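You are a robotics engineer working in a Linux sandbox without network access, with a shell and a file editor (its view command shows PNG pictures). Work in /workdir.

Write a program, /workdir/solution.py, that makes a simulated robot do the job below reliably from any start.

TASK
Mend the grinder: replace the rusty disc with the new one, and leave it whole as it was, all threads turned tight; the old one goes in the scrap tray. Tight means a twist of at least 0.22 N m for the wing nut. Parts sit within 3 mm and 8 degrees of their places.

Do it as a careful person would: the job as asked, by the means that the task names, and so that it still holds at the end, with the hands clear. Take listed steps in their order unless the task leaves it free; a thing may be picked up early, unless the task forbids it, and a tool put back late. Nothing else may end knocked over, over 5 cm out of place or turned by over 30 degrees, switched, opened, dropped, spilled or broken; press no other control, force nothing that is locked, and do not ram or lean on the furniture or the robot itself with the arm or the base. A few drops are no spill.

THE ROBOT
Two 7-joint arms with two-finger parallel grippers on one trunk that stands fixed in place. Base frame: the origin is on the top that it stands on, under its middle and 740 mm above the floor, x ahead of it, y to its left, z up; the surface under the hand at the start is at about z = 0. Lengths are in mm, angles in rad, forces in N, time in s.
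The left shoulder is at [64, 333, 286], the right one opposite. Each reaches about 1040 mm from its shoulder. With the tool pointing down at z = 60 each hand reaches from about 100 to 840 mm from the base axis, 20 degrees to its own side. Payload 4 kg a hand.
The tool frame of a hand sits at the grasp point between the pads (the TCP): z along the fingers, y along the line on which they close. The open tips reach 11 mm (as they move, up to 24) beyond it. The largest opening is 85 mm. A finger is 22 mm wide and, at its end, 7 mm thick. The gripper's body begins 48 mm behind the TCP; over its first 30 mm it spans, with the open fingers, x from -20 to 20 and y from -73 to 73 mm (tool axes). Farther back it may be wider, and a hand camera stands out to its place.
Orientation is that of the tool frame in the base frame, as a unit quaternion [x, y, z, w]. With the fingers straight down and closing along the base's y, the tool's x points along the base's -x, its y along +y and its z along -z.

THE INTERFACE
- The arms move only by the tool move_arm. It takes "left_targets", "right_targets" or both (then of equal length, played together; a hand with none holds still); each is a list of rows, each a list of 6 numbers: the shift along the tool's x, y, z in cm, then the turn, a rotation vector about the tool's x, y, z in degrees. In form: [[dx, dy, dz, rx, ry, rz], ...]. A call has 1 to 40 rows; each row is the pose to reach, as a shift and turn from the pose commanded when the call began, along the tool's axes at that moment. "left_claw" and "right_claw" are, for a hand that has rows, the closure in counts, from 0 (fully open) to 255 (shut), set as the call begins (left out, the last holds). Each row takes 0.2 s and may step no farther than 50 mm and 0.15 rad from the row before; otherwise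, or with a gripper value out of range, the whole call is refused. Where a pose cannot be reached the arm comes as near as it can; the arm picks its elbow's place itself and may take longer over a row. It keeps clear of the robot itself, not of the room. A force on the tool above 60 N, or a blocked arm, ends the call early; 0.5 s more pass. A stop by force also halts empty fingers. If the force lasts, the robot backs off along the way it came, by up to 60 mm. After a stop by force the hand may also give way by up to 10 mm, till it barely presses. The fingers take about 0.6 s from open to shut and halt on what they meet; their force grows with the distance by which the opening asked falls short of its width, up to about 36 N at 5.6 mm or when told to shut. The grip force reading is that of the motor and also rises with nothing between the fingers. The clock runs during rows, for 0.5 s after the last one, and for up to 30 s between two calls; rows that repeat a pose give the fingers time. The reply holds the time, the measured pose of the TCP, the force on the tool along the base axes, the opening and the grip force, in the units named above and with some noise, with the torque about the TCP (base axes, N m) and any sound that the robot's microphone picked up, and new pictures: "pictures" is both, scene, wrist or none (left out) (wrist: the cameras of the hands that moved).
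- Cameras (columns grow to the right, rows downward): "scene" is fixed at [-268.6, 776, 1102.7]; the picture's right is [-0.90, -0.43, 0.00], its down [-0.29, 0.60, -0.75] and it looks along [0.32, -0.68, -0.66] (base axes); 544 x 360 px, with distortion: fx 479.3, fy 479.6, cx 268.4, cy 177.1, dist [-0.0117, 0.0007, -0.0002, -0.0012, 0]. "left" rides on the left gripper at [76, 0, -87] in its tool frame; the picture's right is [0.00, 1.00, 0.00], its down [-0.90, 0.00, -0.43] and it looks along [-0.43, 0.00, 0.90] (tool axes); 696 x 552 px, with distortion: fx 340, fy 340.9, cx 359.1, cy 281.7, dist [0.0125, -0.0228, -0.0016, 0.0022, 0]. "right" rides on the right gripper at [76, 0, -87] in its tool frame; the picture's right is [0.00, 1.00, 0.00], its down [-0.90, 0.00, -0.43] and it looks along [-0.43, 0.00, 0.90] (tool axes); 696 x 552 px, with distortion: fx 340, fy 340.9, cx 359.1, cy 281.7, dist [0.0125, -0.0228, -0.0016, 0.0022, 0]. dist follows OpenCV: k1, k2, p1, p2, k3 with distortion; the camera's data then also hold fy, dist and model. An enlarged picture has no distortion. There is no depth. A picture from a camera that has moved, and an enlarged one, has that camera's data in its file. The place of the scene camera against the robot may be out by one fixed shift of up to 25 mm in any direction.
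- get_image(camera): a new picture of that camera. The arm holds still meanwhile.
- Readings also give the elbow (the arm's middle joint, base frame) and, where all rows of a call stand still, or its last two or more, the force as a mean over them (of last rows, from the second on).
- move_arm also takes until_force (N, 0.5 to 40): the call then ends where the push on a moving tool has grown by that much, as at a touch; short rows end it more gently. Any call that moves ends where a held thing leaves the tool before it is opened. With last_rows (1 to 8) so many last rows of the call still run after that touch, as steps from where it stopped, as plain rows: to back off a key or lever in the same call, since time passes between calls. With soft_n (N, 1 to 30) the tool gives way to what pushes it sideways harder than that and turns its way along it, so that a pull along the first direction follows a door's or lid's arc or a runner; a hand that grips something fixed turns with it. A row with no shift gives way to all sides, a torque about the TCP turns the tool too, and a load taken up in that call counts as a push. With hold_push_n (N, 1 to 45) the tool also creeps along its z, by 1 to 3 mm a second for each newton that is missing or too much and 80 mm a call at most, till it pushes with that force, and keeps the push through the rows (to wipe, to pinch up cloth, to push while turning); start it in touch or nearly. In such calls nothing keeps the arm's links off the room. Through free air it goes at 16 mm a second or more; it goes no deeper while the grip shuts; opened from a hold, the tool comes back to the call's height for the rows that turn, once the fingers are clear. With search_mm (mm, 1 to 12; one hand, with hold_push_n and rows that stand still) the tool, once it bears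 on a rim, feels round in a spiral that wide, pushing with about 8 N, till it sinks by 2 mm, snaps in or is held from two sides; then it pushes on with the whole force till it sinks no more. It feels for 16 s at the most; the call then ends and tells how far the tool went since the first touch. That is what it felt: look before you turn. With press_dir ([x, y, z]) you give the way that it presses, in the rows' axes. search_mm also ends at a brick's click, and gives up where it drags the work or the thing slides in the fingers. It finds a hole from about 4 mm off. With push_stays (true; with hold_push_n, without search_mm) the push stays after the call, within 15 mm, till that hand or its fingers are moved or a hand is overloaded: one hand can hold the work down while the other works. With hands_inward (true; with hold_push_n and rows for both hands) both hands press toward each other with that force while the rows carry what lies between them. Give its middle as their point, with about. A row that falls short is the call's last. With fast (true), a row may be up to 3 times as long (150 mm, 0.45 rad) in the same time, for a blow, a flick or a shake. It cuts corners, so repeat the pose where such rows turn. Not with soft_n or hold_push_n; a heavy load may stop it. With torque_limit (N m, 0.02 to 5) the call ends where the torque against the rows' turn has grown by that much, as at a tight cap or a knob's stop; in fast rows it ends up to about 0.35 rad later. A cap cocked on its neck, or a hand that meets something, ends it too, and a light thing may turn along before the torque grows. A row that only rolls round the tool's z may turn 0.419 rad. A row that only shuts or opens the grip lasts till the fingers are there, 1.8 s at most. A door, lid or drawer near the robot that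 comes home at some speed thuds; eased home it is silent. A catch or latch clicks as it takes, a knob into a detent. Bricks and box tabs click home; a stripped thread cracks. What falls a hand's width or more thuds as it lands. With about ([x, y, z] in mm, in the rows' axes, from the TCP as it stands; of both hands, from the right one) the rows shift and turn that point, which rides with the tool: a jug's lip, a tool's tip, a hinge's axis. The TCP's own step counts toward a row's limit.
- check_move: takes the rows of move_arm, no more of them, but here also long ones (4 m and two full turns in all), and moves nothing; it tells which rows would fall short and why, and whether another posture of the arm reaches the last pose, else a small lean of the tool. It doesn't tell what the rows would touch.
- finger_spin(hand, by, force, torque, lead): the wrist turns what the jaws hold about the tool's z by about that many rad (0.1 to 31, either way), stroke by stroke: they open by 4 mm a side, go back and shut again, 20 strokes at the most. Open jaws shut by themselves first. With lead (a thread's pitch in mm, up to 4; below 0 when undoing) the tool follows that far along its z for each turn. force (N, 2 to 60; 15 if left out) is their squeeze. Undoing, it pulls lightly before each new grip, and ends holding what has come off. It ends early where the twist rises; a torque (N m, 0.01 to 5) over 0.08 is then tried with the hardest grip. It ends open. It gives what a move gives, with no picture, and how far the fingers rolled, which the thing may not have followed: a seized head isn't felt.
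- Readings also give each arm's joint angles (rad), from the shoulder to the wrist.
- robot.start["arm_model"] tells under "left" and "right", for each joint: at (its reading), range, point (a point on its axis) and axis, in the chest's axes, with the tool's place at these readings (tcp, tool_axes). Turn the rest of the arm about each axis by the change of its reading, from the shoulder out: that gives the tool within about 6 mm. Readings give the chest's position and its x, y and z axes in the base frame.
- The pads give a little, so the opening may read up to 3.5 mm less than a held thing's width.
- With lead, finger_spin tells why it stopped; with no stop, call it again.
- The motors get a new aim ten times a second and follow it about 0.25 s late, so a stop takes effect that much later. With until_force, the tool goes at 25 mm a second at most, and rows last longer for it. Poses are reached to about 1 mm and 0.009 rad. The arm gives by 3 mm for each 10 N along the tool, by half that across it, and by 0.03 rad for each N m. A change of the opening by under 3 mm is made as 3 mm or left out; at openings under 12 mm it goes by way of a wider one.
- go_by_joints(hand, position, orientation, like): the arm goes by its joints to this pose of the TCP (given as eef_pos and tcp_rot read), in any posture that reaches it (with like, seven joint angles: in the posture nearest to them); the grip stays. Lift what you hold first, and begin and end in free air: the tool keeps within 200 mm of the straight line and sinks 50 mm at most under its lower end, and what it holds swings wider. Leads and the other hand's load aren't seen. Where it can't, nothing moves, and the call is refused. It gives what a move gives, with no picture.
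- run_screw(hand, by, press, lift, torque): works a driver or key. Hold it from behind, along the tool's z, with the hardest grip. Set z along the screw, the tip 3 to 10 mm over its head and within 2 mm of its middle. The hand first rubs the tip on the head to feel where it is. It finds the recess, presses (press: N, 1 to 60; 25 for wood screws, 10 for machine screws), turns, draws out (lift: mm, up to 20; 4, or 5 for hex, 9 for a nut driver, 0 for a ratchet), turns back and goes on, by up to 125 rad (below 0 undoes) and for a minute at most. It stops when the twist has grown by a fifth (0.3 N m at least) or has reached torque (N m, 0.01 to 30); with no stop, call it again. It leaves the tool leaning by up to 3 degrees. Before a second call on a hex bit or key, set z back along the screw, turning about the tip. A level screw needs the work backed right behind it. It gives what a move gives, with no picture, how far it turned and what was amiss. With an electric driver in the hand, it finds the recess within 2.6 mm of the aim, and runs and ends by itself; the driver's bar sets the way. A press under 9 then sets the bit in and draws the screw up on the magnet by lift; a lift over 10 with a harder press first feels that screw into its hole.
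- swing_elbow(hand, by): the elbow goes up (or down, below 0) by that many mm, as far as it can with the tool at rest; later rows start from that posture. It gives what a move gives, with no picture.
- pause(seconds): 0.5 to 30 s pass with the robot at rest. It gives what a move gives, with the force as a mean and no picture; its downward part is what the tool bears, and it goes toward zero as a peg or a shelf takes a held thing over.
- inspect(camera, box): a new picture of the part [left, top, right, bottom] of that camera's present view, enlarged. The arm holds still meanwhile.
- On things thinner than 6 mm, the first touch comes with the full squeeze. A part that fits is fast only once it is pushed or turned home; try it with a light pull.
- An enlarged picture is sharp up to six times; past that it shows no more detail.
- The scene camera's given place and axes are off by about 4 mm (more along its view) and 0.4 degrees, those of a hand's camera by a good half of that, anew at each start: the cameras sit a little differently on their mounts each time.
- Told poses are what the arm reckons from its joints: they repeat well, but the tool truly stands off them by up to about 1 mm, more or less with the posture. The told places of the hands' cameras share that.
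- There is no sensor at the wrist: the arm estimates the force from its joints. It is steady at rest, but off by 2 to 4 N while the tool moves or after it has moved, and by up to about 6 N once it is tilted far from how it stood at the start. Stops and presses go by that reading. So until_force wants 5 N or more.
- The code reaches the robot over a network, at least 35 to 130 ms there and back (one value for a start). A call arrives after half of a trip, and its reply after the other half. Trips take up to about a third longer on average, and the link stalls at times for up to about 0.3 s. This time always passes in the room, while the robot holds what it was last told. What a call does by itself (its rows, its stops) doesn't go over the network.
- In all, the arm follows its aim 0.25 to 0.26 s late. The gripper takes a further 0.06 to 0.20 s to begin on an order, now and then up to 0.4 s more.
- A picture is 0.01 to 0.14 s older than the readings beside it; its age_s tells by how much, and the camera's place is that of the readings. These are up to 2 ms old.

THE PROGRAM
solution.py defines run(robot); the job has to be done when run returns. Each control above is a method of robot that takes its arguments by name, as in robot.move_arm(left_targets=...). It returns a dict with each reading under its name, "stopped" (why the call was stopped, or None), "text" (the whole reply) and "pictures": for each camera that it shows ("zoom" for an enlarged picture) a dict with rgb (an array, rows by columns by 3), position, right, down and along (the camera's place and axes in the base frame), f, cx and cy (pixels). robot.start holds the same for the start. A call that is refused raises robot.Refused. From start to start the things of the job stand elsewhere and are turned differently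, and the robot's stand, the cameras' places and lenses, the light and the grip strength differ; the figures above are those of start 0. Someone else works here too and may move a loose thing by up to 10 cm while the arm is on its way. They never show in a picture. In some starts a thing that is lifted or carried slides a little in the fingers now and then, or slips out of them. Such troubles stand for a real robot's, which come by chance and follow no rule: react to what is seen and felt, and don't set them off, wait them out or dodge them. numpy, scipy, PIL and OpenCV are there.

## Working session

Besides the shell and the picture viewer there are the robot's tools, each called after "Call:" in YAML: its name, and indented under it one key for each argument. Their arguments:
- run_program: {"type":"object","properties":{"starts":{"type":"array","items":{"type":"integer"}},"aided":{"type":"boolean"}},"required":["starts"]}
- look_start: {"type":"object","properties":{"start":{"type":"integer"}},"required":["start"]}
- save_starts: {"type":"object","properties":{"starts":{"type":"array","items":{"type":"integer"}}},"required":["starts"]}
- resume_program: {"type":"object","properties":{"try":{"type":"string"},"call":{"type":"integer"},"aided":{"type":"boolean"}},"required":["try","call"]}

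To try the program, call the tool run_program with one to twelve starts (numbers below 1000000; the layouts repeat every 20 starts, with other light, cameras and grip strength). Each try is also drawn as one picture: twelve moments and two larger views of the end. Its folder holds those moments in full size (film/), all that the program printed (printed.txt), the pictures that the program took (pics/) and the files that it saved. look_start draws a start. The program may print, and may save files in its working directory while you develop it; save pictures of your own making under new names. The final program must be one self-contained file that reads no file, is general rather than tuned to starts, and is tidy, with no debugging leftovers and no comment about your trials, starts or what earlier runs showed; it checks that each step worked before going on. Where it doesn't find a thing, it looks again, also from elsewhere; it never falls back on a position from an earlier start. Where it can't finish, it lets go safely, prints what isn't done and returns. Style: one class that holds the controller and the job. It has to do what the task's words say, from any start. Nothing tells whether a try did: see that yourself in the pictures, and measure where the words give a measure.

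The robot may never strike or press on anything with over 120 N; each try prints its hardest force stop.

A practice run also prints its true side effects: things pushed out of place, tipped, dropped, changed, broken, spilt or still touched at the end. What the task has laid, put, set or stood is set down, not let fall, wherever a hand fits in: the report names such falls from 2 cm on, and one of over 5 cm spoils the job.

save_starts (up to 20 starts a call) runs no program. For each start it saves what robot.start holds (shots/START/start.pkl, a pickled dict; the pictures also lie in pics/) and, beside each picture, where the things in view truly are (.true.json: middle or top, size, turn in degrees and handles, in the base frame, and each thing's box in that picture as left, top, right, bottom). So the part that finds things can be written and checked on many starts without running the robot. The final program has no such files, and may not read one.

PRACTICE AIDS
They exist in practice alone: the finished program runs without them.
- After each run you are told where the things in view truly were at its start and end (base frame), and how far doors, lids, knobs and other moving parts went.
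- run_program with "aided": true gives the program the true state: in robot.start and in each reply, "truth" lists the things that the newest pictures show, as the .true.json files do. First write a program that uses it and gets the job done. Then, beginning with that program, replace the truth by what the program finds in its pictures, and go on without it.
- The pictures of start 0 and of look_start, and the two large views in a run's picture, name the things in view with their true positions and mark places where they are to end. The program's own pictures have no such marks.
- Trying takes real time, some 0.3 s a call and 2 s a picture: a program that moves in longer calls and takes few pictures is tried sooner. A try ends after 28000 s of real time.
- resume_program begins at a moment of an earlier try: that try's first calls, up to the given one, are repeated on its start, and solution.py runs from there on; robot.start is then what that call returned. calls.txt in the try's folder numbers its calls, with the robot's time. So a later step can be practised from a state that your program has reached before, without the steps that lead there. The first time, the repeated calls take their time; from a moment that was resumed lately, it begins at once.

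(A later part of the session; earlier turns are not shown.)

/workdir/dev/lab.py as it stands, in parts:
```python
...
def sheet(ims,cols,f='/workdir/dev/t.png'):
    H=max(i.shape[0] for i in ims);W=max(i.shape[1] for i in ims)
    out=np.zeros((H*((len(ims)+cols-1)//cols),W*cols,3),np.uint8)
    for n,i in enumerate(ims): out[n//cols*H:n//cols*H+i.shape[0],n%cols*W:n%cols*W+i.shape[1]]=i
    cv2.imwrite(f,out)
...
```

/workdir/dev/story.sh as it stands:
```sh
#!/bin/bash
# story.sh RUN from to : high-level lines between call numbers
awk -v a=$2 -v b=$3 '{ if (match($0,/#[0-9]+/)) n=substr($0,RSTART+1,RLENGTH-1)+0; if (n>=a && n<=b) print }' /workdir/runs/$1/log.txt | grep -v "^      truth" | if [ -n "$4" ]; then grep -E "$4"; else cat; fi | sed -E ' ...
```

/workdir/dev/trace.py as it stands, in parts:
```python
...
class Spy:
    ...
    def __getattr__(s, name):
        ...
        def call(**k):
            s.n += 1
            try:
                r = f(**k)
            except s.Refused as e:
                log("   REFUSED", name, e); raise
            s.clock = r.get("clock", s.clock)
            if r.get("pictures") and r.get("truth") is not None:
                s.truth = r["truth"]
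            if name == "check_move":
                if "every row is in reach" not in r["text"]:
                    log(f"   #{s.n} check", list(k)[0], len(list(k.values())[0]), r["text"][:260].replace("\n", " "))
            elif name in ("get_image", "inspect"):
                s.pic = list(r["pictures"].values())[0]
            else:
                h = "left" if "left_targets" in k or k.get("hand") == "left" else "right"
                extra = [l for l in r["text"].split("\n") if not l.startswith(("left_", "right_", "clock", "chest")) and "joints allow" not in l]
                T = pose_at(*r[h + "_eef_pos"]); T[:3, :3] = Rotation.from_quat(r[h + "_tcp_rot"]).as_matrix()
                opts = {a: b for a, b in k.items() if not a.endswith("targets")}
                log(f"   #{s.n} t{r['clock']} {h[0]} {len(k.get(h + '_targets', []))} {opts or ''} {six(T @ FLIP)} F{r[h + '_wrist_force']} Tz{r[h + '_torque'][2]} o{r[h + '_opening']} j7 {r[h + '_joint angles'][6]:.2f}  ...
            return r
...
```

```bash
cd /workdir && dev/story.sh 020_start66 357 371 "" 170 | head -40; echo ......; dev/story.sh 020_start66 539 561 "" 190
```

```text
 #357 support 0.96 at (328.7 -181.7 -0.2 | r0.2 p0.1 y-130.8)
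fasten t664.5 #357 nut
start_nut t664.5 #357 nut
take t664.5 #357 nut (341.8 -114.3 141.0 | r0.0 p0.0 y-45.0)
pick t664.5 #357 nut (341.8 -114.3 141.0 | r0.0 p0.0 y-45.0)
approach t664.5 #357 nut (341.8 -114.3 141.0 | r0.0 p0.0 y-45.0)
 #360 t667.3 r 8 c171 (328.4 -180.3 110.5 | r0.0 p0.1 y-130.8) F-0.3, 3.0, -2.1 o28.4 
 hold (328.5 -181.7 26.2 | r0.2 p0.1 y-130.8) 16.3 True
sight t667.3 #360 nut
 #361 support 0.94 at (328.9 -182.0 -0.4 | r0.1 p0.2 y-130.9)
 #362 t668.7 r 3  (329.2 -180.9 55.2 | r0.0 p0.0 y-130.8) F0.3, 1.9, 0.4 o28.4 
 #363 t669.5 r 1  (328.9 -182.3 56.5 | r0.0 p0.1 y-131.0) F0.4, 2.1, -0.1 o28.4 
 #364 support 0.94 at (328.7 -181.8 -0.4 | r0.1 p0.2 y-130.7)
 #365 t670.5 r 1  (328.6 -181.3 55.3 | r0.0 p0.1 y-130.8) F0.4, 1.6, -0.2 o28.4 
 #366 t671.4 r 1  (329.1 -181.2 55.8 | r0.0 p0.1 y-131.0) F0.9, 1.6, -0.7 o28.4 
 #367 t672.2 r 1  (329.0 -181.2 55.7 | r0.0 p0.1 y-131.0) F0.9, 1.7, -0.7 o28.4 
 #368 t673.0 r 1  (328.4 -182.2 56.6 | r0.0 p0.1 y-131.0) F0.4, 1.2, -0.8 o28.4 
 #369 t677.0 r 16 uf10 (329.3 -181.6 29.6 | r0.0 p0.1 y-131.0) F-2.3, 3.0, -1.1 o28.4 stopped in row 16 (right hand): the force on the tool changed by as much as was aske
!! pick: the nut is not where it should be
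!! take: the nut is not where it should be
!! start_nut: the nut is not where it should be
!! fasten: the nut is not where it should be
withdraw t677.0 #369
 #370 t678.0 r 1 c128 (329.7 -182.0 29.2 | r0.2 p0.1 y-131.0) F-0.1, 1.7, -4.2 o42.4 
 #371 t683.4 r 24 uf22 (329.3 -181.0 90.2 | r0.1 p0.2 y-130.8) F-1.4, 2.8, -0.8 o42.4 
find t683.4 #371 nut
search t683.4 #371 nut
look_round t683.4 #371 
......
 #539 support 0.89 at (329.9 -163.0 7.1 | r63.2 p-0.0 y-135.2)
fasten t961.2 #539 nut
start_nut t961.2 #539 nut
take t961.2 #539 nut (341.8 -114.3 141.0 | r0.0 p0.0 y-45.0)
pick t961.2 #539 nut (341.8 -114.3 141.0 | r0.0 p0.0 y-45.0)
approach t961.2 #539 nut (341.8 -114.3 141.0 | r0.0 p0.0 y-45.0)
 #541 t967.2 r 22 c63 (332.1 -202.3 102.9 | r15.0 p26.7 y-45.0) F0.8, 3.7, -2.9 o64.0 
 hold (322.2 -160.6 29.3 | r14.9 p26.8 y-45.2) 41.8 False
sight t967.2 #541 nut
 #542 support 0.89 at (331.0 -162.2 6.8 | r63.2 p-0.1 y-134.6)
 #543 t968.6 r 3  (327.2 -174.4 54.9 | r14.8 p26.8 y-44.4) F-1.8, 4.4, -1.4 o64.0 
 #544 support 0.91 at (331.0 -161.9 6.7 | r63.1 p-0.1 y-134.9)
 #545 t969.7 r 1  (326.8 -173.9 54.8 | r14.8 p26.7 y-44.9) F-2.6, 3.5, -1.4 o64.0 
 #546 t973.3 r 15 uf10 (323.4 -158.9 29.2 | r14.8 p26.7 y-44.9) F-0.1, 5.4, -3.7 o64.0 
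 #547 t974.1 r 1  (323.5 -159.1 29.2 | r14.8 p26.7 y-44.9) F-0.1, 5.4, -3.7 o64.0 
 #548 t975.8 r 1 c255 (321.7 -160.7 30.1 | r14.6 p26.8 y-44.8) F-3.0, 0.5, 0.8 o40.7 
 #549 t979.5 r 15 uf22 (326.7 -171.4 55.6 | r14.7 p26.6 y-44.8) F-0.6, 5.4, -2.0 o40.5 
 #550 t980.7 r 3  (334.4 -200.9 107.9 | r14.8 p26.6 y-44.8) F-1.2, 3.4, -3.9 o40.5 
lay_aside t980.7 #550
check_grasp t980.7 #550
 #551 support 0.92 at (17.8 -0.1 -17.9 | r89.5 p-16.8 y-91.3)
 held at True (343.4 -203.5 84.4 | r62.5 p-2.4 y-135.0) grasp (17.8 -0.1 -17.9 | r89.5 p-16.8 y-91.3)
 #552 check right_targets 17 right hand would fall short: row 16, 17 (row 16: joint 4 at its end (1 is at the shoulder); short by 79.0 mm and 0.785 rad; no clear posture reaches the last pos
 #554 t986.4 r 12  (299.8 -245.6 153.6 | r0.1 p-0.1 y-84.3) F-0.3, 2.3, -2.9 o40.5 
 #556 t989.7 r 12  (303.5 -319.2 71.8 | r2.6 p59.6 y-84.0) F0.2, 5.6, -4.5 o40.5 
set_down t989.7 #556 (300.0 -240.0 4.2 | r28.9 p-8.3 y-162.6)
check_grasp t989.7 #556
 #557 support 0.93 at (17.7 -0.1 -17.8 | r89.4 p-16.7 y-91.4)
 held at True (303.5 -312.8 47.5 | r28.7 p-8.3 y-162.4) grasp (17.7 -0.1 -17.8 | r89.4 p-16.7 y-91.4)
 #558 t995.3 r 24 uf14 (299.6 -246.2 40.8 | r2.6 p59.5 y-84.1) F0.4, 5.3, -3.5 o40.5 
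sink t995.3 #558  
 #559 t998.2 r 9 uf6 (299.8 -245.9 24.4 | r2.6 p59.3 y-84.1) F0.4, 5.5, -2.7 o0.0 stopped in row 9 (right hand): the held thing left the tool; the commanded pose is now the measured one
!! sink: the nut slipped out of the fingers
!! set_down: the nut slipped out of the fingers
!! lay_aside: the nut slipped out of the fingers
!! take: the nut slipped out of the fingers
!! start_nut: the nut slipped out of the fingers
!! fasten: the nut slipped out of the fingers
withdraw t998.2 #559
 #560 t999.2 r 1 c213 (299.9 -246.0 24.4 | r2.6 p59.3 y-84.1) F0.3, 5.5, -2.7 o14.0 
 #561 t1004.6 r 24 uf22 (302.3 -297.7 54.9 | r2.8 p59.3 y-84.1) F-1.3, 5.1, -3.1 o14.0 
find t1004.6 #561 nut
search t1004.6 #561 nut
```

```bash
cd /workdir && EL=1 dev/story.sh 020_start66 716 753 "#[0-9]+ (t|check)|!!" 215 | sed -E 's/left_targets //; s/\(1 is at the shoulder\)//; s/left hand would fall short//'
```

```text
 #716 t1327.7 r 8  (368.1 150.9 102.4 | r0.3 p-27.3 y-20.8) F-1.2, 2.9, -1.4 o41.6 el[27, 15, 524] 
 #718 t1333.3 r 24 uf14 (404.5 137.6 38.5 | r0.2 p-27.4 y-20.8) F-1.5, 3.0, -2.3 o41.6 el[58, 38, 490] 
 #719 t1335.6 r 8 uf6 (405.2 137.8 25.9 | r0.4 p-27.3 y-20.9) F-2.0, 2.2, 2.4 o41.6 el[60, 42, 482] 
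 #720 t1337.0 r 1 c88 (405.3 137.7 25.7 | r0.3 p-27.3 y-20.8) F-1.7, 3.5, -1.3 o55.6 el[60, 42, 482] 
 #721 t1338.0 r 2  (386.9 143.8 58.7 | r0.3 p-27.3 y-20.8) F-1.0, 3.5, -1.8 o55.6 el[42, 31, 502] 
 #722 t1339.4 r 1 c63 (368.2 151.2 98.8 | r0.3 p-27.3 y-20.8) F0.5, 3.0, -1.8 o64.4 el[26, 17, 522] 
 #727 t1346.0 r 10 c63 (427.5 120.9 109.8 | r3.1 p9.9 y-19.1) F0.0, 3.9, -1.5 o64.4 el[226, -49, 553] 
 #729 t1347.4 r 3  (419.3 126.7 53.1 | r3.2 p9.9 y-20.1) F0.6, 4.8, -1.5 o64.4 el[230, -31, 529] 
 #730 t1348.2 r 1  (420.3 127.3 54.9 | r3.2 p9.9 y-20.1) F0.6, 5.1, -2.0 o64.4 el[230, -31, 529] 
 #732 t1349.4 r 1  (419.5 126.7 54.9 | r3.3 p9.9 y-19.9) F0.7, 4.5, -2.1 o64.4 el[230, -32, 529] 
 #733 t1353.2 r 16 uf10 (415.0 130.2 24.0 | r3.2 p9.9 y-19.6) F-2.5, 3.8, -1.5 o64.4 el[234, -22, 514] 
 #734 t1354.0 r 1  (415.1 130.2 24.3 | r3.2 p9.9 y-19.6) F-2.5, 3.7, -1.5 o64.4 el[234, -22, 514] 
 #735 t1355.8 r 1 c255 (417.7 132.5 33.9 | r3.9 p9.6 y-19.4) F-0.5, 3.0, 9.5 o10.4 el[232, -24, 519] 
!! pick: the nut is not where it should be
!! take: the nut is not where it should be
!! start_nut: the nut is not where it should be
!! fasten: the nut is not where it should be
 #736 t1357.3 r 1 c182 (417.5 132.3 33.7 | r3.8 p9.6 y-19.6) F-1.3, 2.3, -3.2 o24.4 el[231, -24, 519] 
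 #737 t1362.7 r 24 uf22 (423.6 122.7 84.0 | r3.6 p10.1 y-19.5) F-1.8, 3.6, -1.2 o24.4 el[224, -39, 542] 
 #739 t1371.1 r 38 c0 (399.6 138.6 380.8 | r-0.2 p0.1 y114.2) F-1.2, 1.4, -2.0 o85.3 el[167, -32, 564] 
 #742 t1375.5 r 17 c0 (399.5 139.0 379.6 | r0.1 p-0.1 y-125.9) F-1.9, 3.5, -0.8 o85.3 el[173, -49, 579] 
 #745 t1379.9 r 17 c0 (399.4 138.6 380.0 | r0.3 p-0.1 y-5.8) F-2.5, 3.4, -1.4 o85.3 el[180, -67, 592] 
 #748 t1390.8 r 11  (285.6 -105.8 479.0 | r0.5 p0.2 y-2.7) F-0.4, 2.1, -1.5 o85.3 el[48, -296, 705] 
 #750 t1396.4 l 21 c0 (433.9 171.1 130.6 | r-0.4 p0.7 y-154.3) F-0.4, 1.5, -0.3 o85.3 el[323, 413, 604] the left upper arm leant on something, up to 75 N / hardest press of base, trunk or arm so far: 73 N / stops so
!! eye_on: the arm did not get through (stopped in row 20 (left hand): the arm was blocked (upper arm on something outside); the commanded pose is now the measured one)
!! search: the arm did not get through (stopped in row 20 (left hand): the arm was blocked (upper arm on something outside); the commanded pose is now the measured one)
!! find: the arm did not get through (stopped in row 20 (left hand): the arm was blocked (upper arm on something outside); the commanded pose is now the measured one)
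 #751 t1397.2 l 1 c0 (433.9 171.1 130.6 | r-0.3 p0.7 y-154.3) F-0.2, 1.3, -0.4 o85.3 el[323, 413, 604] hardest press of base, trunk or arm so far: 73 N / stops so far: 1
 #752 t1402.6 l 24 uf22 (434.0 170.9 190.6 | r-0.3 p0.7 y-154.3) F0.5, 1.8, -1.5 o85.3 el[291, 419, 626] hardest press of base, trunk or arm so far: 73 N / stops so far: 1
```

```bash
cd /workdir && dev/story.sh 020_start66 642 1250 "hold |held at|^set_down|c255|check (left|right)" 175 | sed -E 's/(right|left)_targets [0-9]+ (right|left) hand would fall short: row [0-9, ]+//; s/\(1 is at the shoulder\)//' | awk '/check/{n++; next} {if(n) print "  ..." n " unreachable"; n=0; print}' | head -75
```

```text
 hold (299.1 105.8 23.8 | r-0.5 p9.9 y-178.1) 41.8 False
 held at True (296.8 104.2 51.5 | r179.0 p-0.3 y-102.6) grasp (-2.4 0.0 -3.0 | r169.8 p-3.2 y75.6)
set_down t1245.3 #661 (360.0 100.0 22.2 | r151.2 p-8.6 y-2.2)
 held at True (352.5 127.7 101.9 | r151.4 p-8.8 y-2.1) grasp (-2.4 0.1 -3.0 | r169.7 p-3.2 y75.5)
 hold (358.0 101.1 27.0 | r0.0 p3.0 y-179.8) 21.5 False
 held at True (356.5 111.8 37.5 | r91.6 p-17.1 y-1.2) grasp (-0.1 -10.1 -19.2 | r91.4 p-14.0 y178.4)
set_down t1283.1 #685 (360.0 100.0 8.4 | r74.6 p-13.6 y42.6)
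 held at True (344.9 118.7 89.9 | r74.2 p-13.7 y42.7) grasp (0.0 -10.1 -19.4 | r91.2 p-14.1 y178.4)
 hold (376.9 83.5 23.5 | r-0.1 p9.0 y-54.7) 41.8 False
 held at True (371.1 93.7 41.2 | r121.1 p-0.2 y36.2) grasp (-13.0 0.1 -14.0 | r112.2 p-0.0 y90.3)
set_down t1327.7 #716 (400.0 140.0 8.4 | r85.0 p-0.0 y69.5)
 held at True (363.4 152.9 84.0 | r84.8 p-0.3 y69.6) grasp (-13.0 0.1 -14.0 | r112.1 p-0.1 y90.2)
 hold (415.7 130.4 25.0 | r3.1 p10.0 y-19.3) 41.8 False
 hold (404.7 117.0 22.2 | r-0.1 p39.0 y-107.6) 41.8 False
 held at True (396.9 87.8 79.2 | r118.5 p-0.3 y-16.9) grasp (-9.3 0.1 -25.1 | r79.5 p-0.3 y90.3)
 held at True (365.4 181.1 108.2 | r51.1 p-0.4 y6.8) grasp (-9.0 0.1 -25.6 | r79.5 p0.0 y90.3)
 held at True (344.4 203.1 107.6 | r51.0 p-0.3 y7.4) grasp (-9.8 0.1 -26.1 | r77.8 p-0.2 y90.3)
 held at True (344.4 196.4 113.5 | r49.8 p-1.2 y6.5) grasp (-9.7 0.2 -26.3 | r77.8 p0.1 y90.1)
 held at True (345.1 197.9 112.6 | r50.7 p-0.5 y6.9) grasp (-9.8 0.2 -26.1 | r77.8 p0.0 y90.2)
 held at True (345.4 199.0 112.2 | r50.3 p-0.2 y7.1) grasp (-9.8 0.2 -26.2 | r77.8 p-0.0 y90.2)
 held at True (345.1 199.1 112.1 | r50.3 p-0.8 y7.4) grasp (-9.9 0.2 -26.1 | r77.8 p-0.1 y90.2)
 held at True (346.4 198.0 112.4 | r50.7 p-0.5 y7.1) grasp (-9.8 0.1 -26.3 | r77.8 p-0.1 y90.2)
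 hold (367.3 65.9 26.0 | r0.0 p0.1 y-116.3) 16.3 True
 held at True (367.7 64.9 -0.5 | r-0.0 p-0.1 y63.5) grasp (-0.1 0.1 -26.0 | r0.1 p0.2 y179.9)
  ...4 unreachable
 hold (402.8 73.8 33.2 | r-1.1 p1.5 y-150.8) 16.3 False
 held at True (402.5 72.1 50.5 | r-179.5 p-5.6 y28.4) grasp (0.9 0.1 -13.2 | r179.2 p-4.2 y-179.6)
set_down t1684.8 #907 (380.0 80.0 20.8 | r160.0 p0.0 y8.8)
 held at True (382.2 108.9 100.9 | r159.6 p6.3 y7.0) grasp (0.6 0.0 -13.5 | r178.8 p2.3 y-179.5)
 hold (380.5 76.7 23.5 | r0.0 p9.0 y-80.8) 41.8 False
 hold (382.8 75.4 23.5 | r0.0 p8.9 y-80.6) 41.8 False
 held at True (380.2 86.8 41.8 | r122.9 p-0.5 y11.1) grasp (-14.2 -0.3 -13.5 | r113.7 p-0.3 y92.1)
set_down t1740.0 #946 (400.0 140.0 8.4 | r85.0 p-0.3 y71.7)
 held at True (359.8 151.3 81.1 | r85.3 p-0.3 y71.2) grasp (-14.3 -0.3 -13.5 | r113.6 p-0.3 y92.1)
 hold (414.4 129.9 25.0 | r3.1 p10.0 y-17.7) 41.8 False
 hold (344.3 148.5 23.8 | r-0.1 p18.9 y171.3) 41.8 False
 held at True (334.8 150.8 95.5 | r121.2 p-0.0 y-98.4) grasp (-12.6 -0.1 -18.2 | r102.8 p-0.1 y90.9)
set_down t1842.4 #1007 (400.0 140.0 8.1 | r75.0 p-0.1 y70.1)
 held at True (361.5 152.2 81.2 | r75.2 p-0.0 y69.8) grasp (-12.6 -0.1 -18.2 | r102.7 p-0.1 y90.9)
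 hold (418.5 131.9 22.8 | r-0.0 p-0.9 y-19.0) 41.8 False
 held at True (405.5 136.1 42.6 | r121.3 p-1.3 y71.5) grasp (-13.5 -0.1 -9.7 | r121.9 p-1.3 y90.7)
set_down t1881.3 #1036 (380.0 140.0 8.4 | r90.0 p-1.5 y72.5)
 held at True (335.6 152.8 78.4 | r90.1 p-1.4 y72.1) grasp (-13.7 -0.1 -9.5 | r121.8 p-1.4 y90.7)
 hold (401.8 135.3 24.7 | r-3.5 p30.0 y-22.3) 41.8 False
  ...1 unreachable
 hold (379.6 156.8 22.8 | r0.1 p1.0 y-150.7) 41.8 False
 held at True (367.6 149.6 42.2 | r119.7 p0.6 y120.1) grasp (13.2 0.3 -10.8 | r120.2 p0.4 y-89.0)
set_down t1982.9 #1096 (380.0 80.0 9.5 | r100.0 p0.4 y7.9)
 held at True (375.2 107.1 90.2 | r99.5 p1.0 y7.5) grasp (14.1 0.3 -11.8 | r119.8 p0.6 y-89.0)
 hold (384.2 63.2 24.2 | r3.1 p-0.0 y96.6) 41.8 False
 held at True (382.3 78.8 36.5 | r90.6 p16.9 y6.4) grasp (15.3 -0.1 -17.5 | r90.4 p13.6 y-91.2)
  ...5 unreachable
 hold (362.2 160.7 22.8 | r-0.0 p0.9 y-147.0) 41.8 False
 held at True (351.8 153.2 41.5 | r120.1 p0.6 y123.1) grasp (12.7 0.1 -10.9 | r120.8 p0.6 y-89.5)
set_down t2083.7 #1158 (360.0 160.0 9.5 | r100.0 p0.7 y105.7)
 held at True (330.9 151.8 88.7 | r99.5 p4.6 y106.8) grasp (13.0 0.1 -11.2 | r120.4 p4.0 y-87.1)
 hold (378.4 165.3 22.8 | r0.0 p1.1 y-164.8) 41.8 False
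 held at True (365.5 161.8 41.8 | r119.9 p1.7 y107.3) grasp (13.0 0.2 -10.8 | r121.0 p1.9 y-88.2)
set_down t2121.0 #1183 (380.0 80.0 9.5 | r100.0 p2.2 y8.2)
 held at True (375.2 110.9 87.6 | r99.3 p0.9 y7.5) grasp (13.9 0.2 -11.9 | r120.3 p0.7 y-89.0)
 hold (378.4 64.9 24.2 | r-3.1 p-0.1 y97.7) 41.8 False
 held at True (376.0 81.4 35.9 | r90.0 p-16.5 y8.0) grasp (15.1 0.0 -17.9 | r90.2 p-13.6 y-90.1)
  ...6 unreachable
 hold (397.1 193.6 24.2 | r3.0 p-0.1 y138.2) 41.8 False
 held at True (386.0 204.9 36.9 | r90.4 p0.3 y48.3) grasp (15.7 -0.6 -17.2 | r90.3 p-2.9 y-92.6)
  ...4 unreachable
set_down t2224.6 #1248 (480.0 160.0 4.2 | r30.0 p-1.4 y110.2)
 held at True (409.6 138.0 46.8 | r29.5 p-2.4 y110.7) grasp (15.6 -0.7 -17.2 | r90.0 p-3.8 y-93.3)
```

```bash
cd /workdir/dev && python3 - <<'EOF'
from lab import *
fs=[sorted(glob.glob(f'/workdir/runs/020_start66/v{n:04d}_*'))[-1] for n in (364,551)]
import re
for lo,hi in ((642,662),(700,735)):
    c=[f for f in sorted(glob.glob('/workdir/runs/020_start66/v*.jpg')) if lo<=int(f.split('/v')[-1][:4])<=hi]
    byn={}
    for f in c: byn[f.split('/v')[-1][:4]]=f
    fs+=list(byn.values())[:5]
ims=[]
for f in fs[:12]:
    im=cv2.resize(cv2.imread(f),None,fx=.55,fy=.55,interpolation=cv2.INTER_AREA); cv2.putText(im,f.split('/')[-1],(3,14),0,0.5,(0,255,255),1); ims.append(im)
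sheet(ims,4)
EOF
```

```text
(no output)
```

View /workdir/dev/t.png

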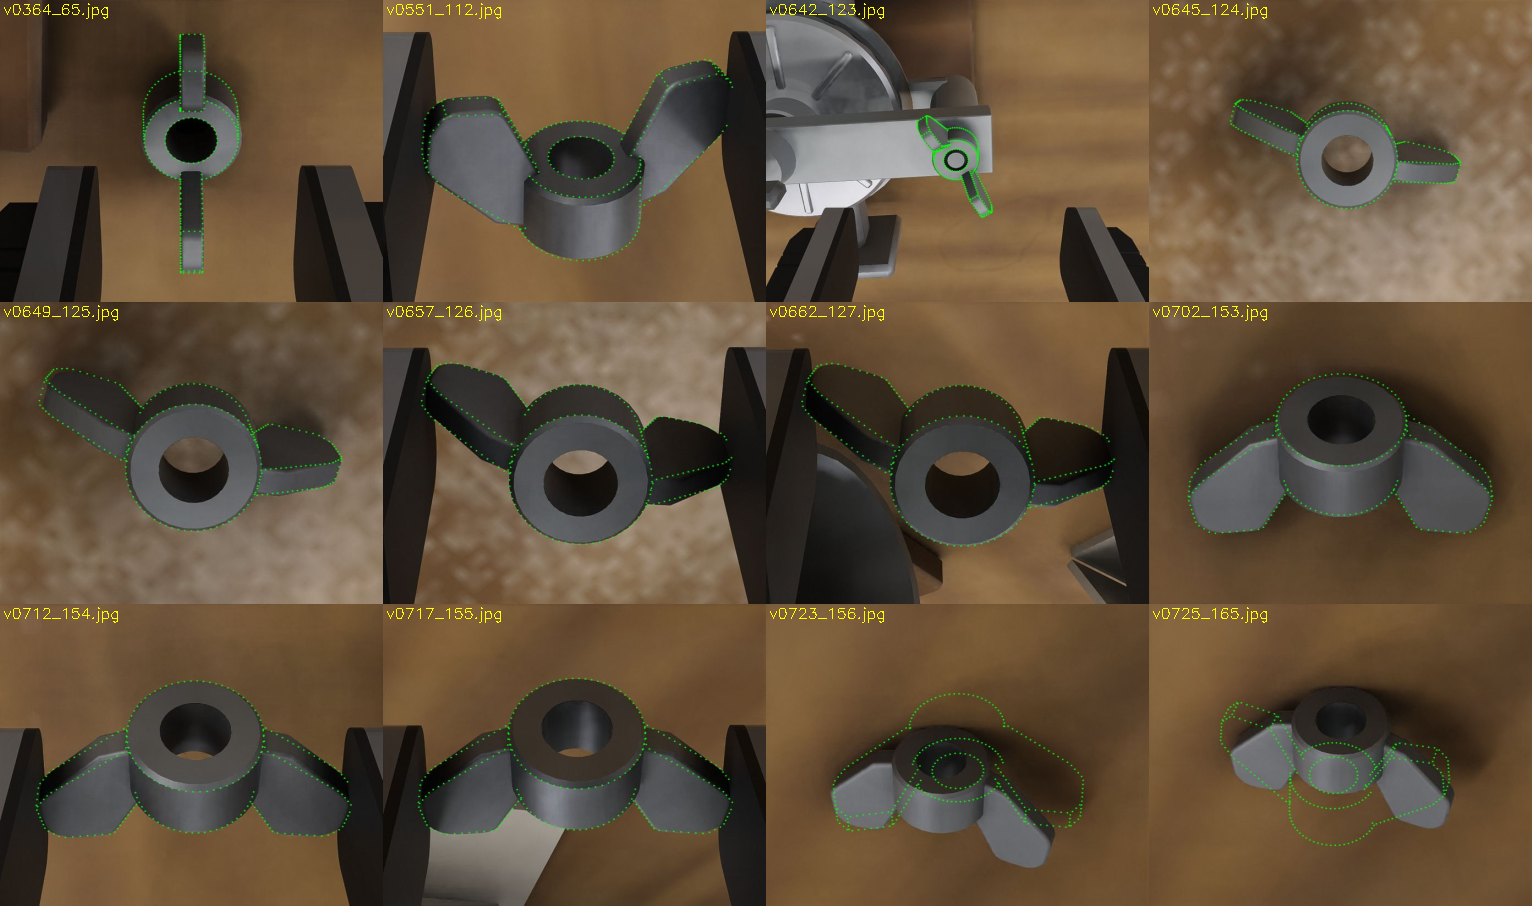

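```bash
cd /workdir && wc -l src/*.py && cat src/a_head.py src/b_models.py
```

```text
  185 src/a_head.py
  110 src/b_models.py
  421 src/c_motion.py
  144 src/d_vision.py
  477 src/e_find.py
  535 src/f_job.py
 1872 total
"""Mend the hand grinder: swap its rusty disc for the new one and build it up again.

Lengths are in mm and angles in degrees. A pose is a 4 x 4 matrix in the base frame.
A part's frame lies in the middle of its foot, with z up and x along its length.
A hand's frame lies at the TCP, with z toward the wrist and x the way that its camera looks.
"""
import contextlib
import functools

import cv2
import numpy as np
from scipy import ndimage
from scipy.spatial import ConvexHull
from scipy.spatial.transform import Rotation


# ---------------------------------------------------------------- geometry

def pose_at(x=0.0, y=0.0, z=0.0, yaw=0.0, roll=0.0, pitch=0.0):
    pose = np.eye(4)
    pose[:3, :3] = Rotation.from_euler("xyz", [roll, pitch, yaw], degrees=True).as_matrix()
    pose[:3, 3] = x, y, z
    return pose


def moved(pose, points):
    return np.asarray(points, float) @ pose[:3, :3].T + pose[:3, 3]


def moved_by_each(poses, points):
    return points @ poses[:, :3, :3].transpose(0, 2, 1) + poses[:, None, :3, 3]


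def shifted(pose, x=0.0, y=0.0, z=0.0):
    return pose_at(x, y, z) @ pose


def yaw_of(pose):
    return float(np.degrees(np.arctan2(pose[1, 0], pose[0, 0])))


def tilt_of(pose):
    return float(np.degrees(np.arccos(np.clip(pose[2, 2], -1, 1))))


def wrapped(angle, period=360.0):
    return (angle + period / 2) % period - period / 2


def levelled(pose):
    """The upright pose at the same place and heading."""
    return pose_at(*pose[:3, 3], yaw_of(pose))


def backed(pose, by):
    return pose @ pose_at(z=by)


def swung(pose, centre, angle):
    """The pose turned about the upright through this point."""
    return pose_at(*centre[:2], yaw=angle) @ shifted(pose, -centre[0], -centre[1])


def bearing(start, end):
    return float(np.degrees(np.arctan2(end[1] - start[1], end[0] - start[0])))


def apart(one, other):
    """Level distance between two poses."""
    return float(np.linalg.norm(one[:2, 3] - other[:2, 3]))


def angle_between(one, other):
    return float(np.degrees(Rotation.from_matrix(one[:3, :3].T @ other[:3, :3]).magnitude()))


def first_of(option):
    return option[0]


def glide(start, end, step=45.0):
    """Poses along the straight way from start to end, spaced as the arm's rows need them."""
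    turn = Rotation.from_matrix(start[:3, :3].T @ end[:3, :3]).as_rotvec()
    shift = end[:3, 3] - start[:3, 3]
    count = int(max(1, np.ceil(np.linalg.norm(shift) / step), np.ceil(np.linalg.norm(turn) / 0.14)))
    poses = []
    for share in np.arange(1, count + 1) / count:
        pose = shifted(start, *shift * share)
        pose[:3, :3] = start[:3, :3] @ Rotation.from_rotvec(turn * share).as_matrix()
        poses.append(pose)
    return poses


def ring(radius, z, x=0.0, y=0.0, sides=32):
    a = np.arange(sides) * 2 * np.pi / sides
    return np.c_[x + radius * np.cos(a), y + radius * np.sin(a), np.full(sides, float(z))]


def square(side, z):
    return np.array([[1, 1, 0], [-1, 1, 0], [-1, -1, 0], [1, -1, 0]]) * side / 2 + [0, 0, z]


def turned(profile, x=0.0, y=0.0, sides=32):
    """Corners of a body of revolution from its (radius, z) profile."""
    return np.vstack([ring(r, z, x, y, sides) for r, z in profile])


def block(xs, ys, zs):
    return np.array([[x, y, z] for x in xs for y in ys for z in zs], float)


def make_shape(bodies, loops=(), lines=(), spacing=1.5):
    """Edge model of a part: convex bodies, rims of holes on upward faces and plain lines."""
    edges, planes = [], []
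    for corners in bodies:
        hull = ConvexHull(corners)
        planes.append(np.unique(np.round(hull.equations, 6), axis=0))
        normals = hull.equations[:, :3]
        for face, neighbours in enumerate(hull.neighbors):
            for k, other in enumerate(neighbours):
                if other > face and normals[face] @ normals[other] < 0.9999:
                    a, b = corners[np.delete(hull.simplices[face], k)]
                    edges.append((a, b, normals[face], normals[other],
                                  normals[face] @ normals[other] < 0.8, 1.0))
    up = np.array([0.0, 0.0, 1.0])
    for loop in loops:
        edges += [(a, b, up, up, True, 2.0) for a, b in zip(loop, np.roll(loop, -1, axis=0))]
    edges += [(np.array(a, float), np.array(b, float), 0 * up, 0 * up, True, 1.0) for a, b in lines]
    samples = []
    for a, b, one, other, sharp, weight in edges:
        length = np.linalg.norm(b - a)
        count = max(1, round(length / spacing))
        for k in range(count):
            samples.append([*(a + (b - a) * (k + 0.5) / count), *(b - a) / length, *one, *other,
                            sharp, weight * length / count])
    samples = np.array(samples)
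    return {"bodies": list(bodies), "planes": planes, "points": samples[:, :3],
            "tangents": samples[:, 3:6], "one": samples[:, 6:9], "other": samples[:, 9:12],
            "sharp": samples[:, 12] > 0, "weights": samples[:, 13]}


def lowest(shape, pose):
    return float(moved(pose, np.vstack(shape["bodies"]))[:, 2].min())


def topmost(shape, pose):
    return float(moved(pose, np.vstack(shape["bodies"]))[:, 2].max())


def grounded(shape, pose):
    """The pose raised or lowered till the shape just rests on the bench."""
    return shifted(pose, z=-lowest(shape, pose))


def gap_between(shape, pose, things, enough=30.0):
    """Least distance from a shape to the (shape, pose) things; below 0 where they overlap."""
    least = enough
    for other, place in things:
        relative = np.linalg.inv(place) @ pose
        for edges, solid, motion in ((shape, other, relative), (other, shape, np.linalg.inv(relative))):
            points = moved(motion, edges["points"])
            for body, planes in zip(solid["bodies"], solid["planes"]):
                margin = max(least, 0)
                near = np.all((points > body.min(axis=0) - margin) & (points < body.max(axis=0) + margin), axis=1)
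                if near.any():
                    least = min(least, (points[near] @ planes[:, :3].T + planes[:, 3]).max(axis=1).min())
    return float(least)


def union(*things):
    """One shape made of several (shape, pose) things."""
    whole = {key: [] for key in things[0][0]}
    for shape, pose in things:
        turn = pose[:3, :3].T
        whole["bodies"] += [moved(pose, body) for body in shape["bodies"]]
        whole["planes"] += [planes @ np.linalg.inv(pose) for planes in shape["planes"]]
        whole["points"].append(moved(pose, shape["points"]))
        for key in ("tangents", "one", "other"):
            whole[key].append(shape[key] @ turn)
        for key in ("sharp", "weights"):
            whole[key].append(shape[key])
    return {key: value if key in ("bodies", "planes") else np.concatenate(value)
            for key, value in whole.items()}


# ---------------------------------------------------------------- the parts

STUD_X = 72.0
STUD_TOP = 151.0
SHAFT_TOP = 122.2
DISC_Z = 100.0
BRIDGE_Z = 130.0
NUT_Z = 141.0
PITCH = 1.25
NUT_WIDTH = 16.3
NUT_GRIP = 26.0
TRAY_FLOOR = 4.0
FLIP = np.diag([-1.0, 1.0, -1.0, 1.0])


def nut_shape():
    wing = [(6.2, 3.0), (8.5, 1.0), (18.9, 10.5), (20.9, 13.9), (20.2, 19.4), (18.2, 21.5),
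            (11.0, 20.5), (6.2, 10.0)]
    wings = [np.array([[s * x, y, z] for x, z in wing for y in (-1.8, 1.8)]) for s in (1, -1)]
    return make_shape([turned([(8.4, 0), (7.9, 10.1)])] + wings, [ring(4.4, 10.1)], spacing=1.0)


def bridge_shape():
    bar = block((-86, 86), (-12, 12), (0, 11))
    boss = turned([(11.5, 11), (10, 22)])
    stem = turned([(3.9, 22), (3.9, 36)], sides=16)
    handle = np.vstack([block((-16, 16), (-1.5, 1.5), (35.7, 44.3)),
                        block((-14.3, 14.3), (-3.2, 3.2), (35.7, 44.3)),
                        block((-14.3, 14.3), (-1.5, 1.5), (34, 46))])
    return make_shape([bar, boss, stem, handle], [ring(4.8, 11, s * STUD_X) for s in (1, -1)])


def disc_shape():
    plate = turned([(47.5, 0.5), (47.5, 7.5), (15, 13.4)], sides=64)
    return make_shape([plate, turned([(15, 13.4), (15, 28)], sides=48)], [square(12.9, 28)])


def frame_shape():
    """The grinder without its disc, bridge and nuts."""
    bodies = [turned([(48, 93), (48, DISC_Z)], sides=64), turned([(53, 93.2), (53, 93.4)], sides=64),
              np.vstack([square(11.8, DISC_Z), square(11.8, 119.2), square(8.5, SHAFT_TOP)])]
    for x in (STUD_X, -STUD_X):
        bodies.append(turned([(11, 80.5), (11, BRIDGE_Z)], x))
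        bodies.append(turned([(3.9, BRIDGE_Z), (3.9, STUD_TOP - 1.4), (3, STUD_TOP)], x, sides=24))
    return make_shape(bodies)


def stand_shape():
    """What carries the grinder's frame: the column, with the funnel on one side and the leg on the other."""
    funnel = moved(pose_at(z=49, roll=-90), turned([(18, 25), (36, 83)]))
    return make_shape([turned([(28, 10), (28, 85)]), turned([(53, 85), (53, 93)]), funnel,
                       block((-STUD_X, STUD_X), (-10, 10), (81, 92)), block((-14, 14), (-103, -25), (38, 60)),
                       block((-27, 27), (-113, -103), (20, 79))], spacing=3.0)


def slab_shape(x, y, top):
    return make_shape([block((-x, x), (-y, y), (top - 10, top))], spacing=x / 25)


def tray_shape():
    walls = [block((s * 82, s * 85), (-70, 70), (0, 40)) for s in (1, -1)]
    walls += [block((-80, 80), (s * 72, s * 75), (0, 40)) for s in (1, -1)]
    return make_shape(walls, spacing=4.0)


def pad_shape(inner=42.5, face=(44.0, 49.0), root=-26.5, tip=11.0, lip=(10.0, 8.9)):
    """Straight edges of the fully open finger pads, in the tool frame."""
    lines = []
    for s in (1, -1):
        lines += [((11, s * face[0], root + 1), (11, s * face[0], tip - 6)),
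                  ((11, s * face[1], root + 1), (11, s * face[1], tip - 6)),
                  ((11, s * (face[0] + 0.7), root), (11, s * (face[1] - 0.7), root)),
                  ((-11, s * inner, root + 4), (-11, s * inner, tip - 7)),
                  ((-5, s * inner, tip), (5, s * inner, tip)),
                  ((lip[0], s * (inner + 1.5), lip[1]), (lip[0], s * (face[1] - 0.7), lip[1]))]
    return make_shape([], lines=lines, spacing=0.8)


def tip_reach(opening):
    """How far the finger tips stand beyond the TCP at this opening."""
    return 24.35 - 57.15 + np.sqrt(57.15 ** 2 - (opening / 2 - 5.8) ** 2)


def opening_for(width):
    """How far the fingers open to pass a thing of this width."""
    return max(AJAR, round(width + 22))


def gripper_bodies(opening):
    """Convex hulls of the fingers and what they hang on, in the tool frame."""
    half, tip = opening / 2, tip_reach(opening)
    bodies = [block((-22, 22), (-40, 40), (-97, -48))]
    for s in (1, -1):
        pad = np.vstack([block((-11, 11), (s * half, s * (half + 7.5)), (tip - 38, tip - 4)),
                         block((-7, 7), (s * half, s * (half + 7.5)), (tip,))])
        back = block((-8, 8), (s * (half + 7), s * (half + 14)), (tip - 38, tip - 8))
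        link = np.vstack([block((-15, 15), (s * (half + 2), s * (half + 20)), (tip - 48, tip - 35)),
                          block((-20, 20), (s * 6, s * 45), (-95, -62)),
                          block((-14, 14), (s * (half + 34),), (tip - 55,)),
                          block((-14, 14), (s * (half * 0.4 + 57),), (-88,))])
        bodies += [pad, back, link]
    return bodies


@functools.cache
def hand_shape(opening):
    """The gripper with its camera and the wrist, in the hand's frame."""
    bodies = [turned([(41, -97), (48, -350)], sides=12), block((-57, -35), (-18, 18), (-122, -84)),
              block((35, 95), (-14, 14), (-120, -83)), block((35, 78), (-45, 45), (-168, -130))]
    return make_shape([moved(FLIP, body) for body in bodies + gripper_bodies(opening)], spacing=6.0)
```

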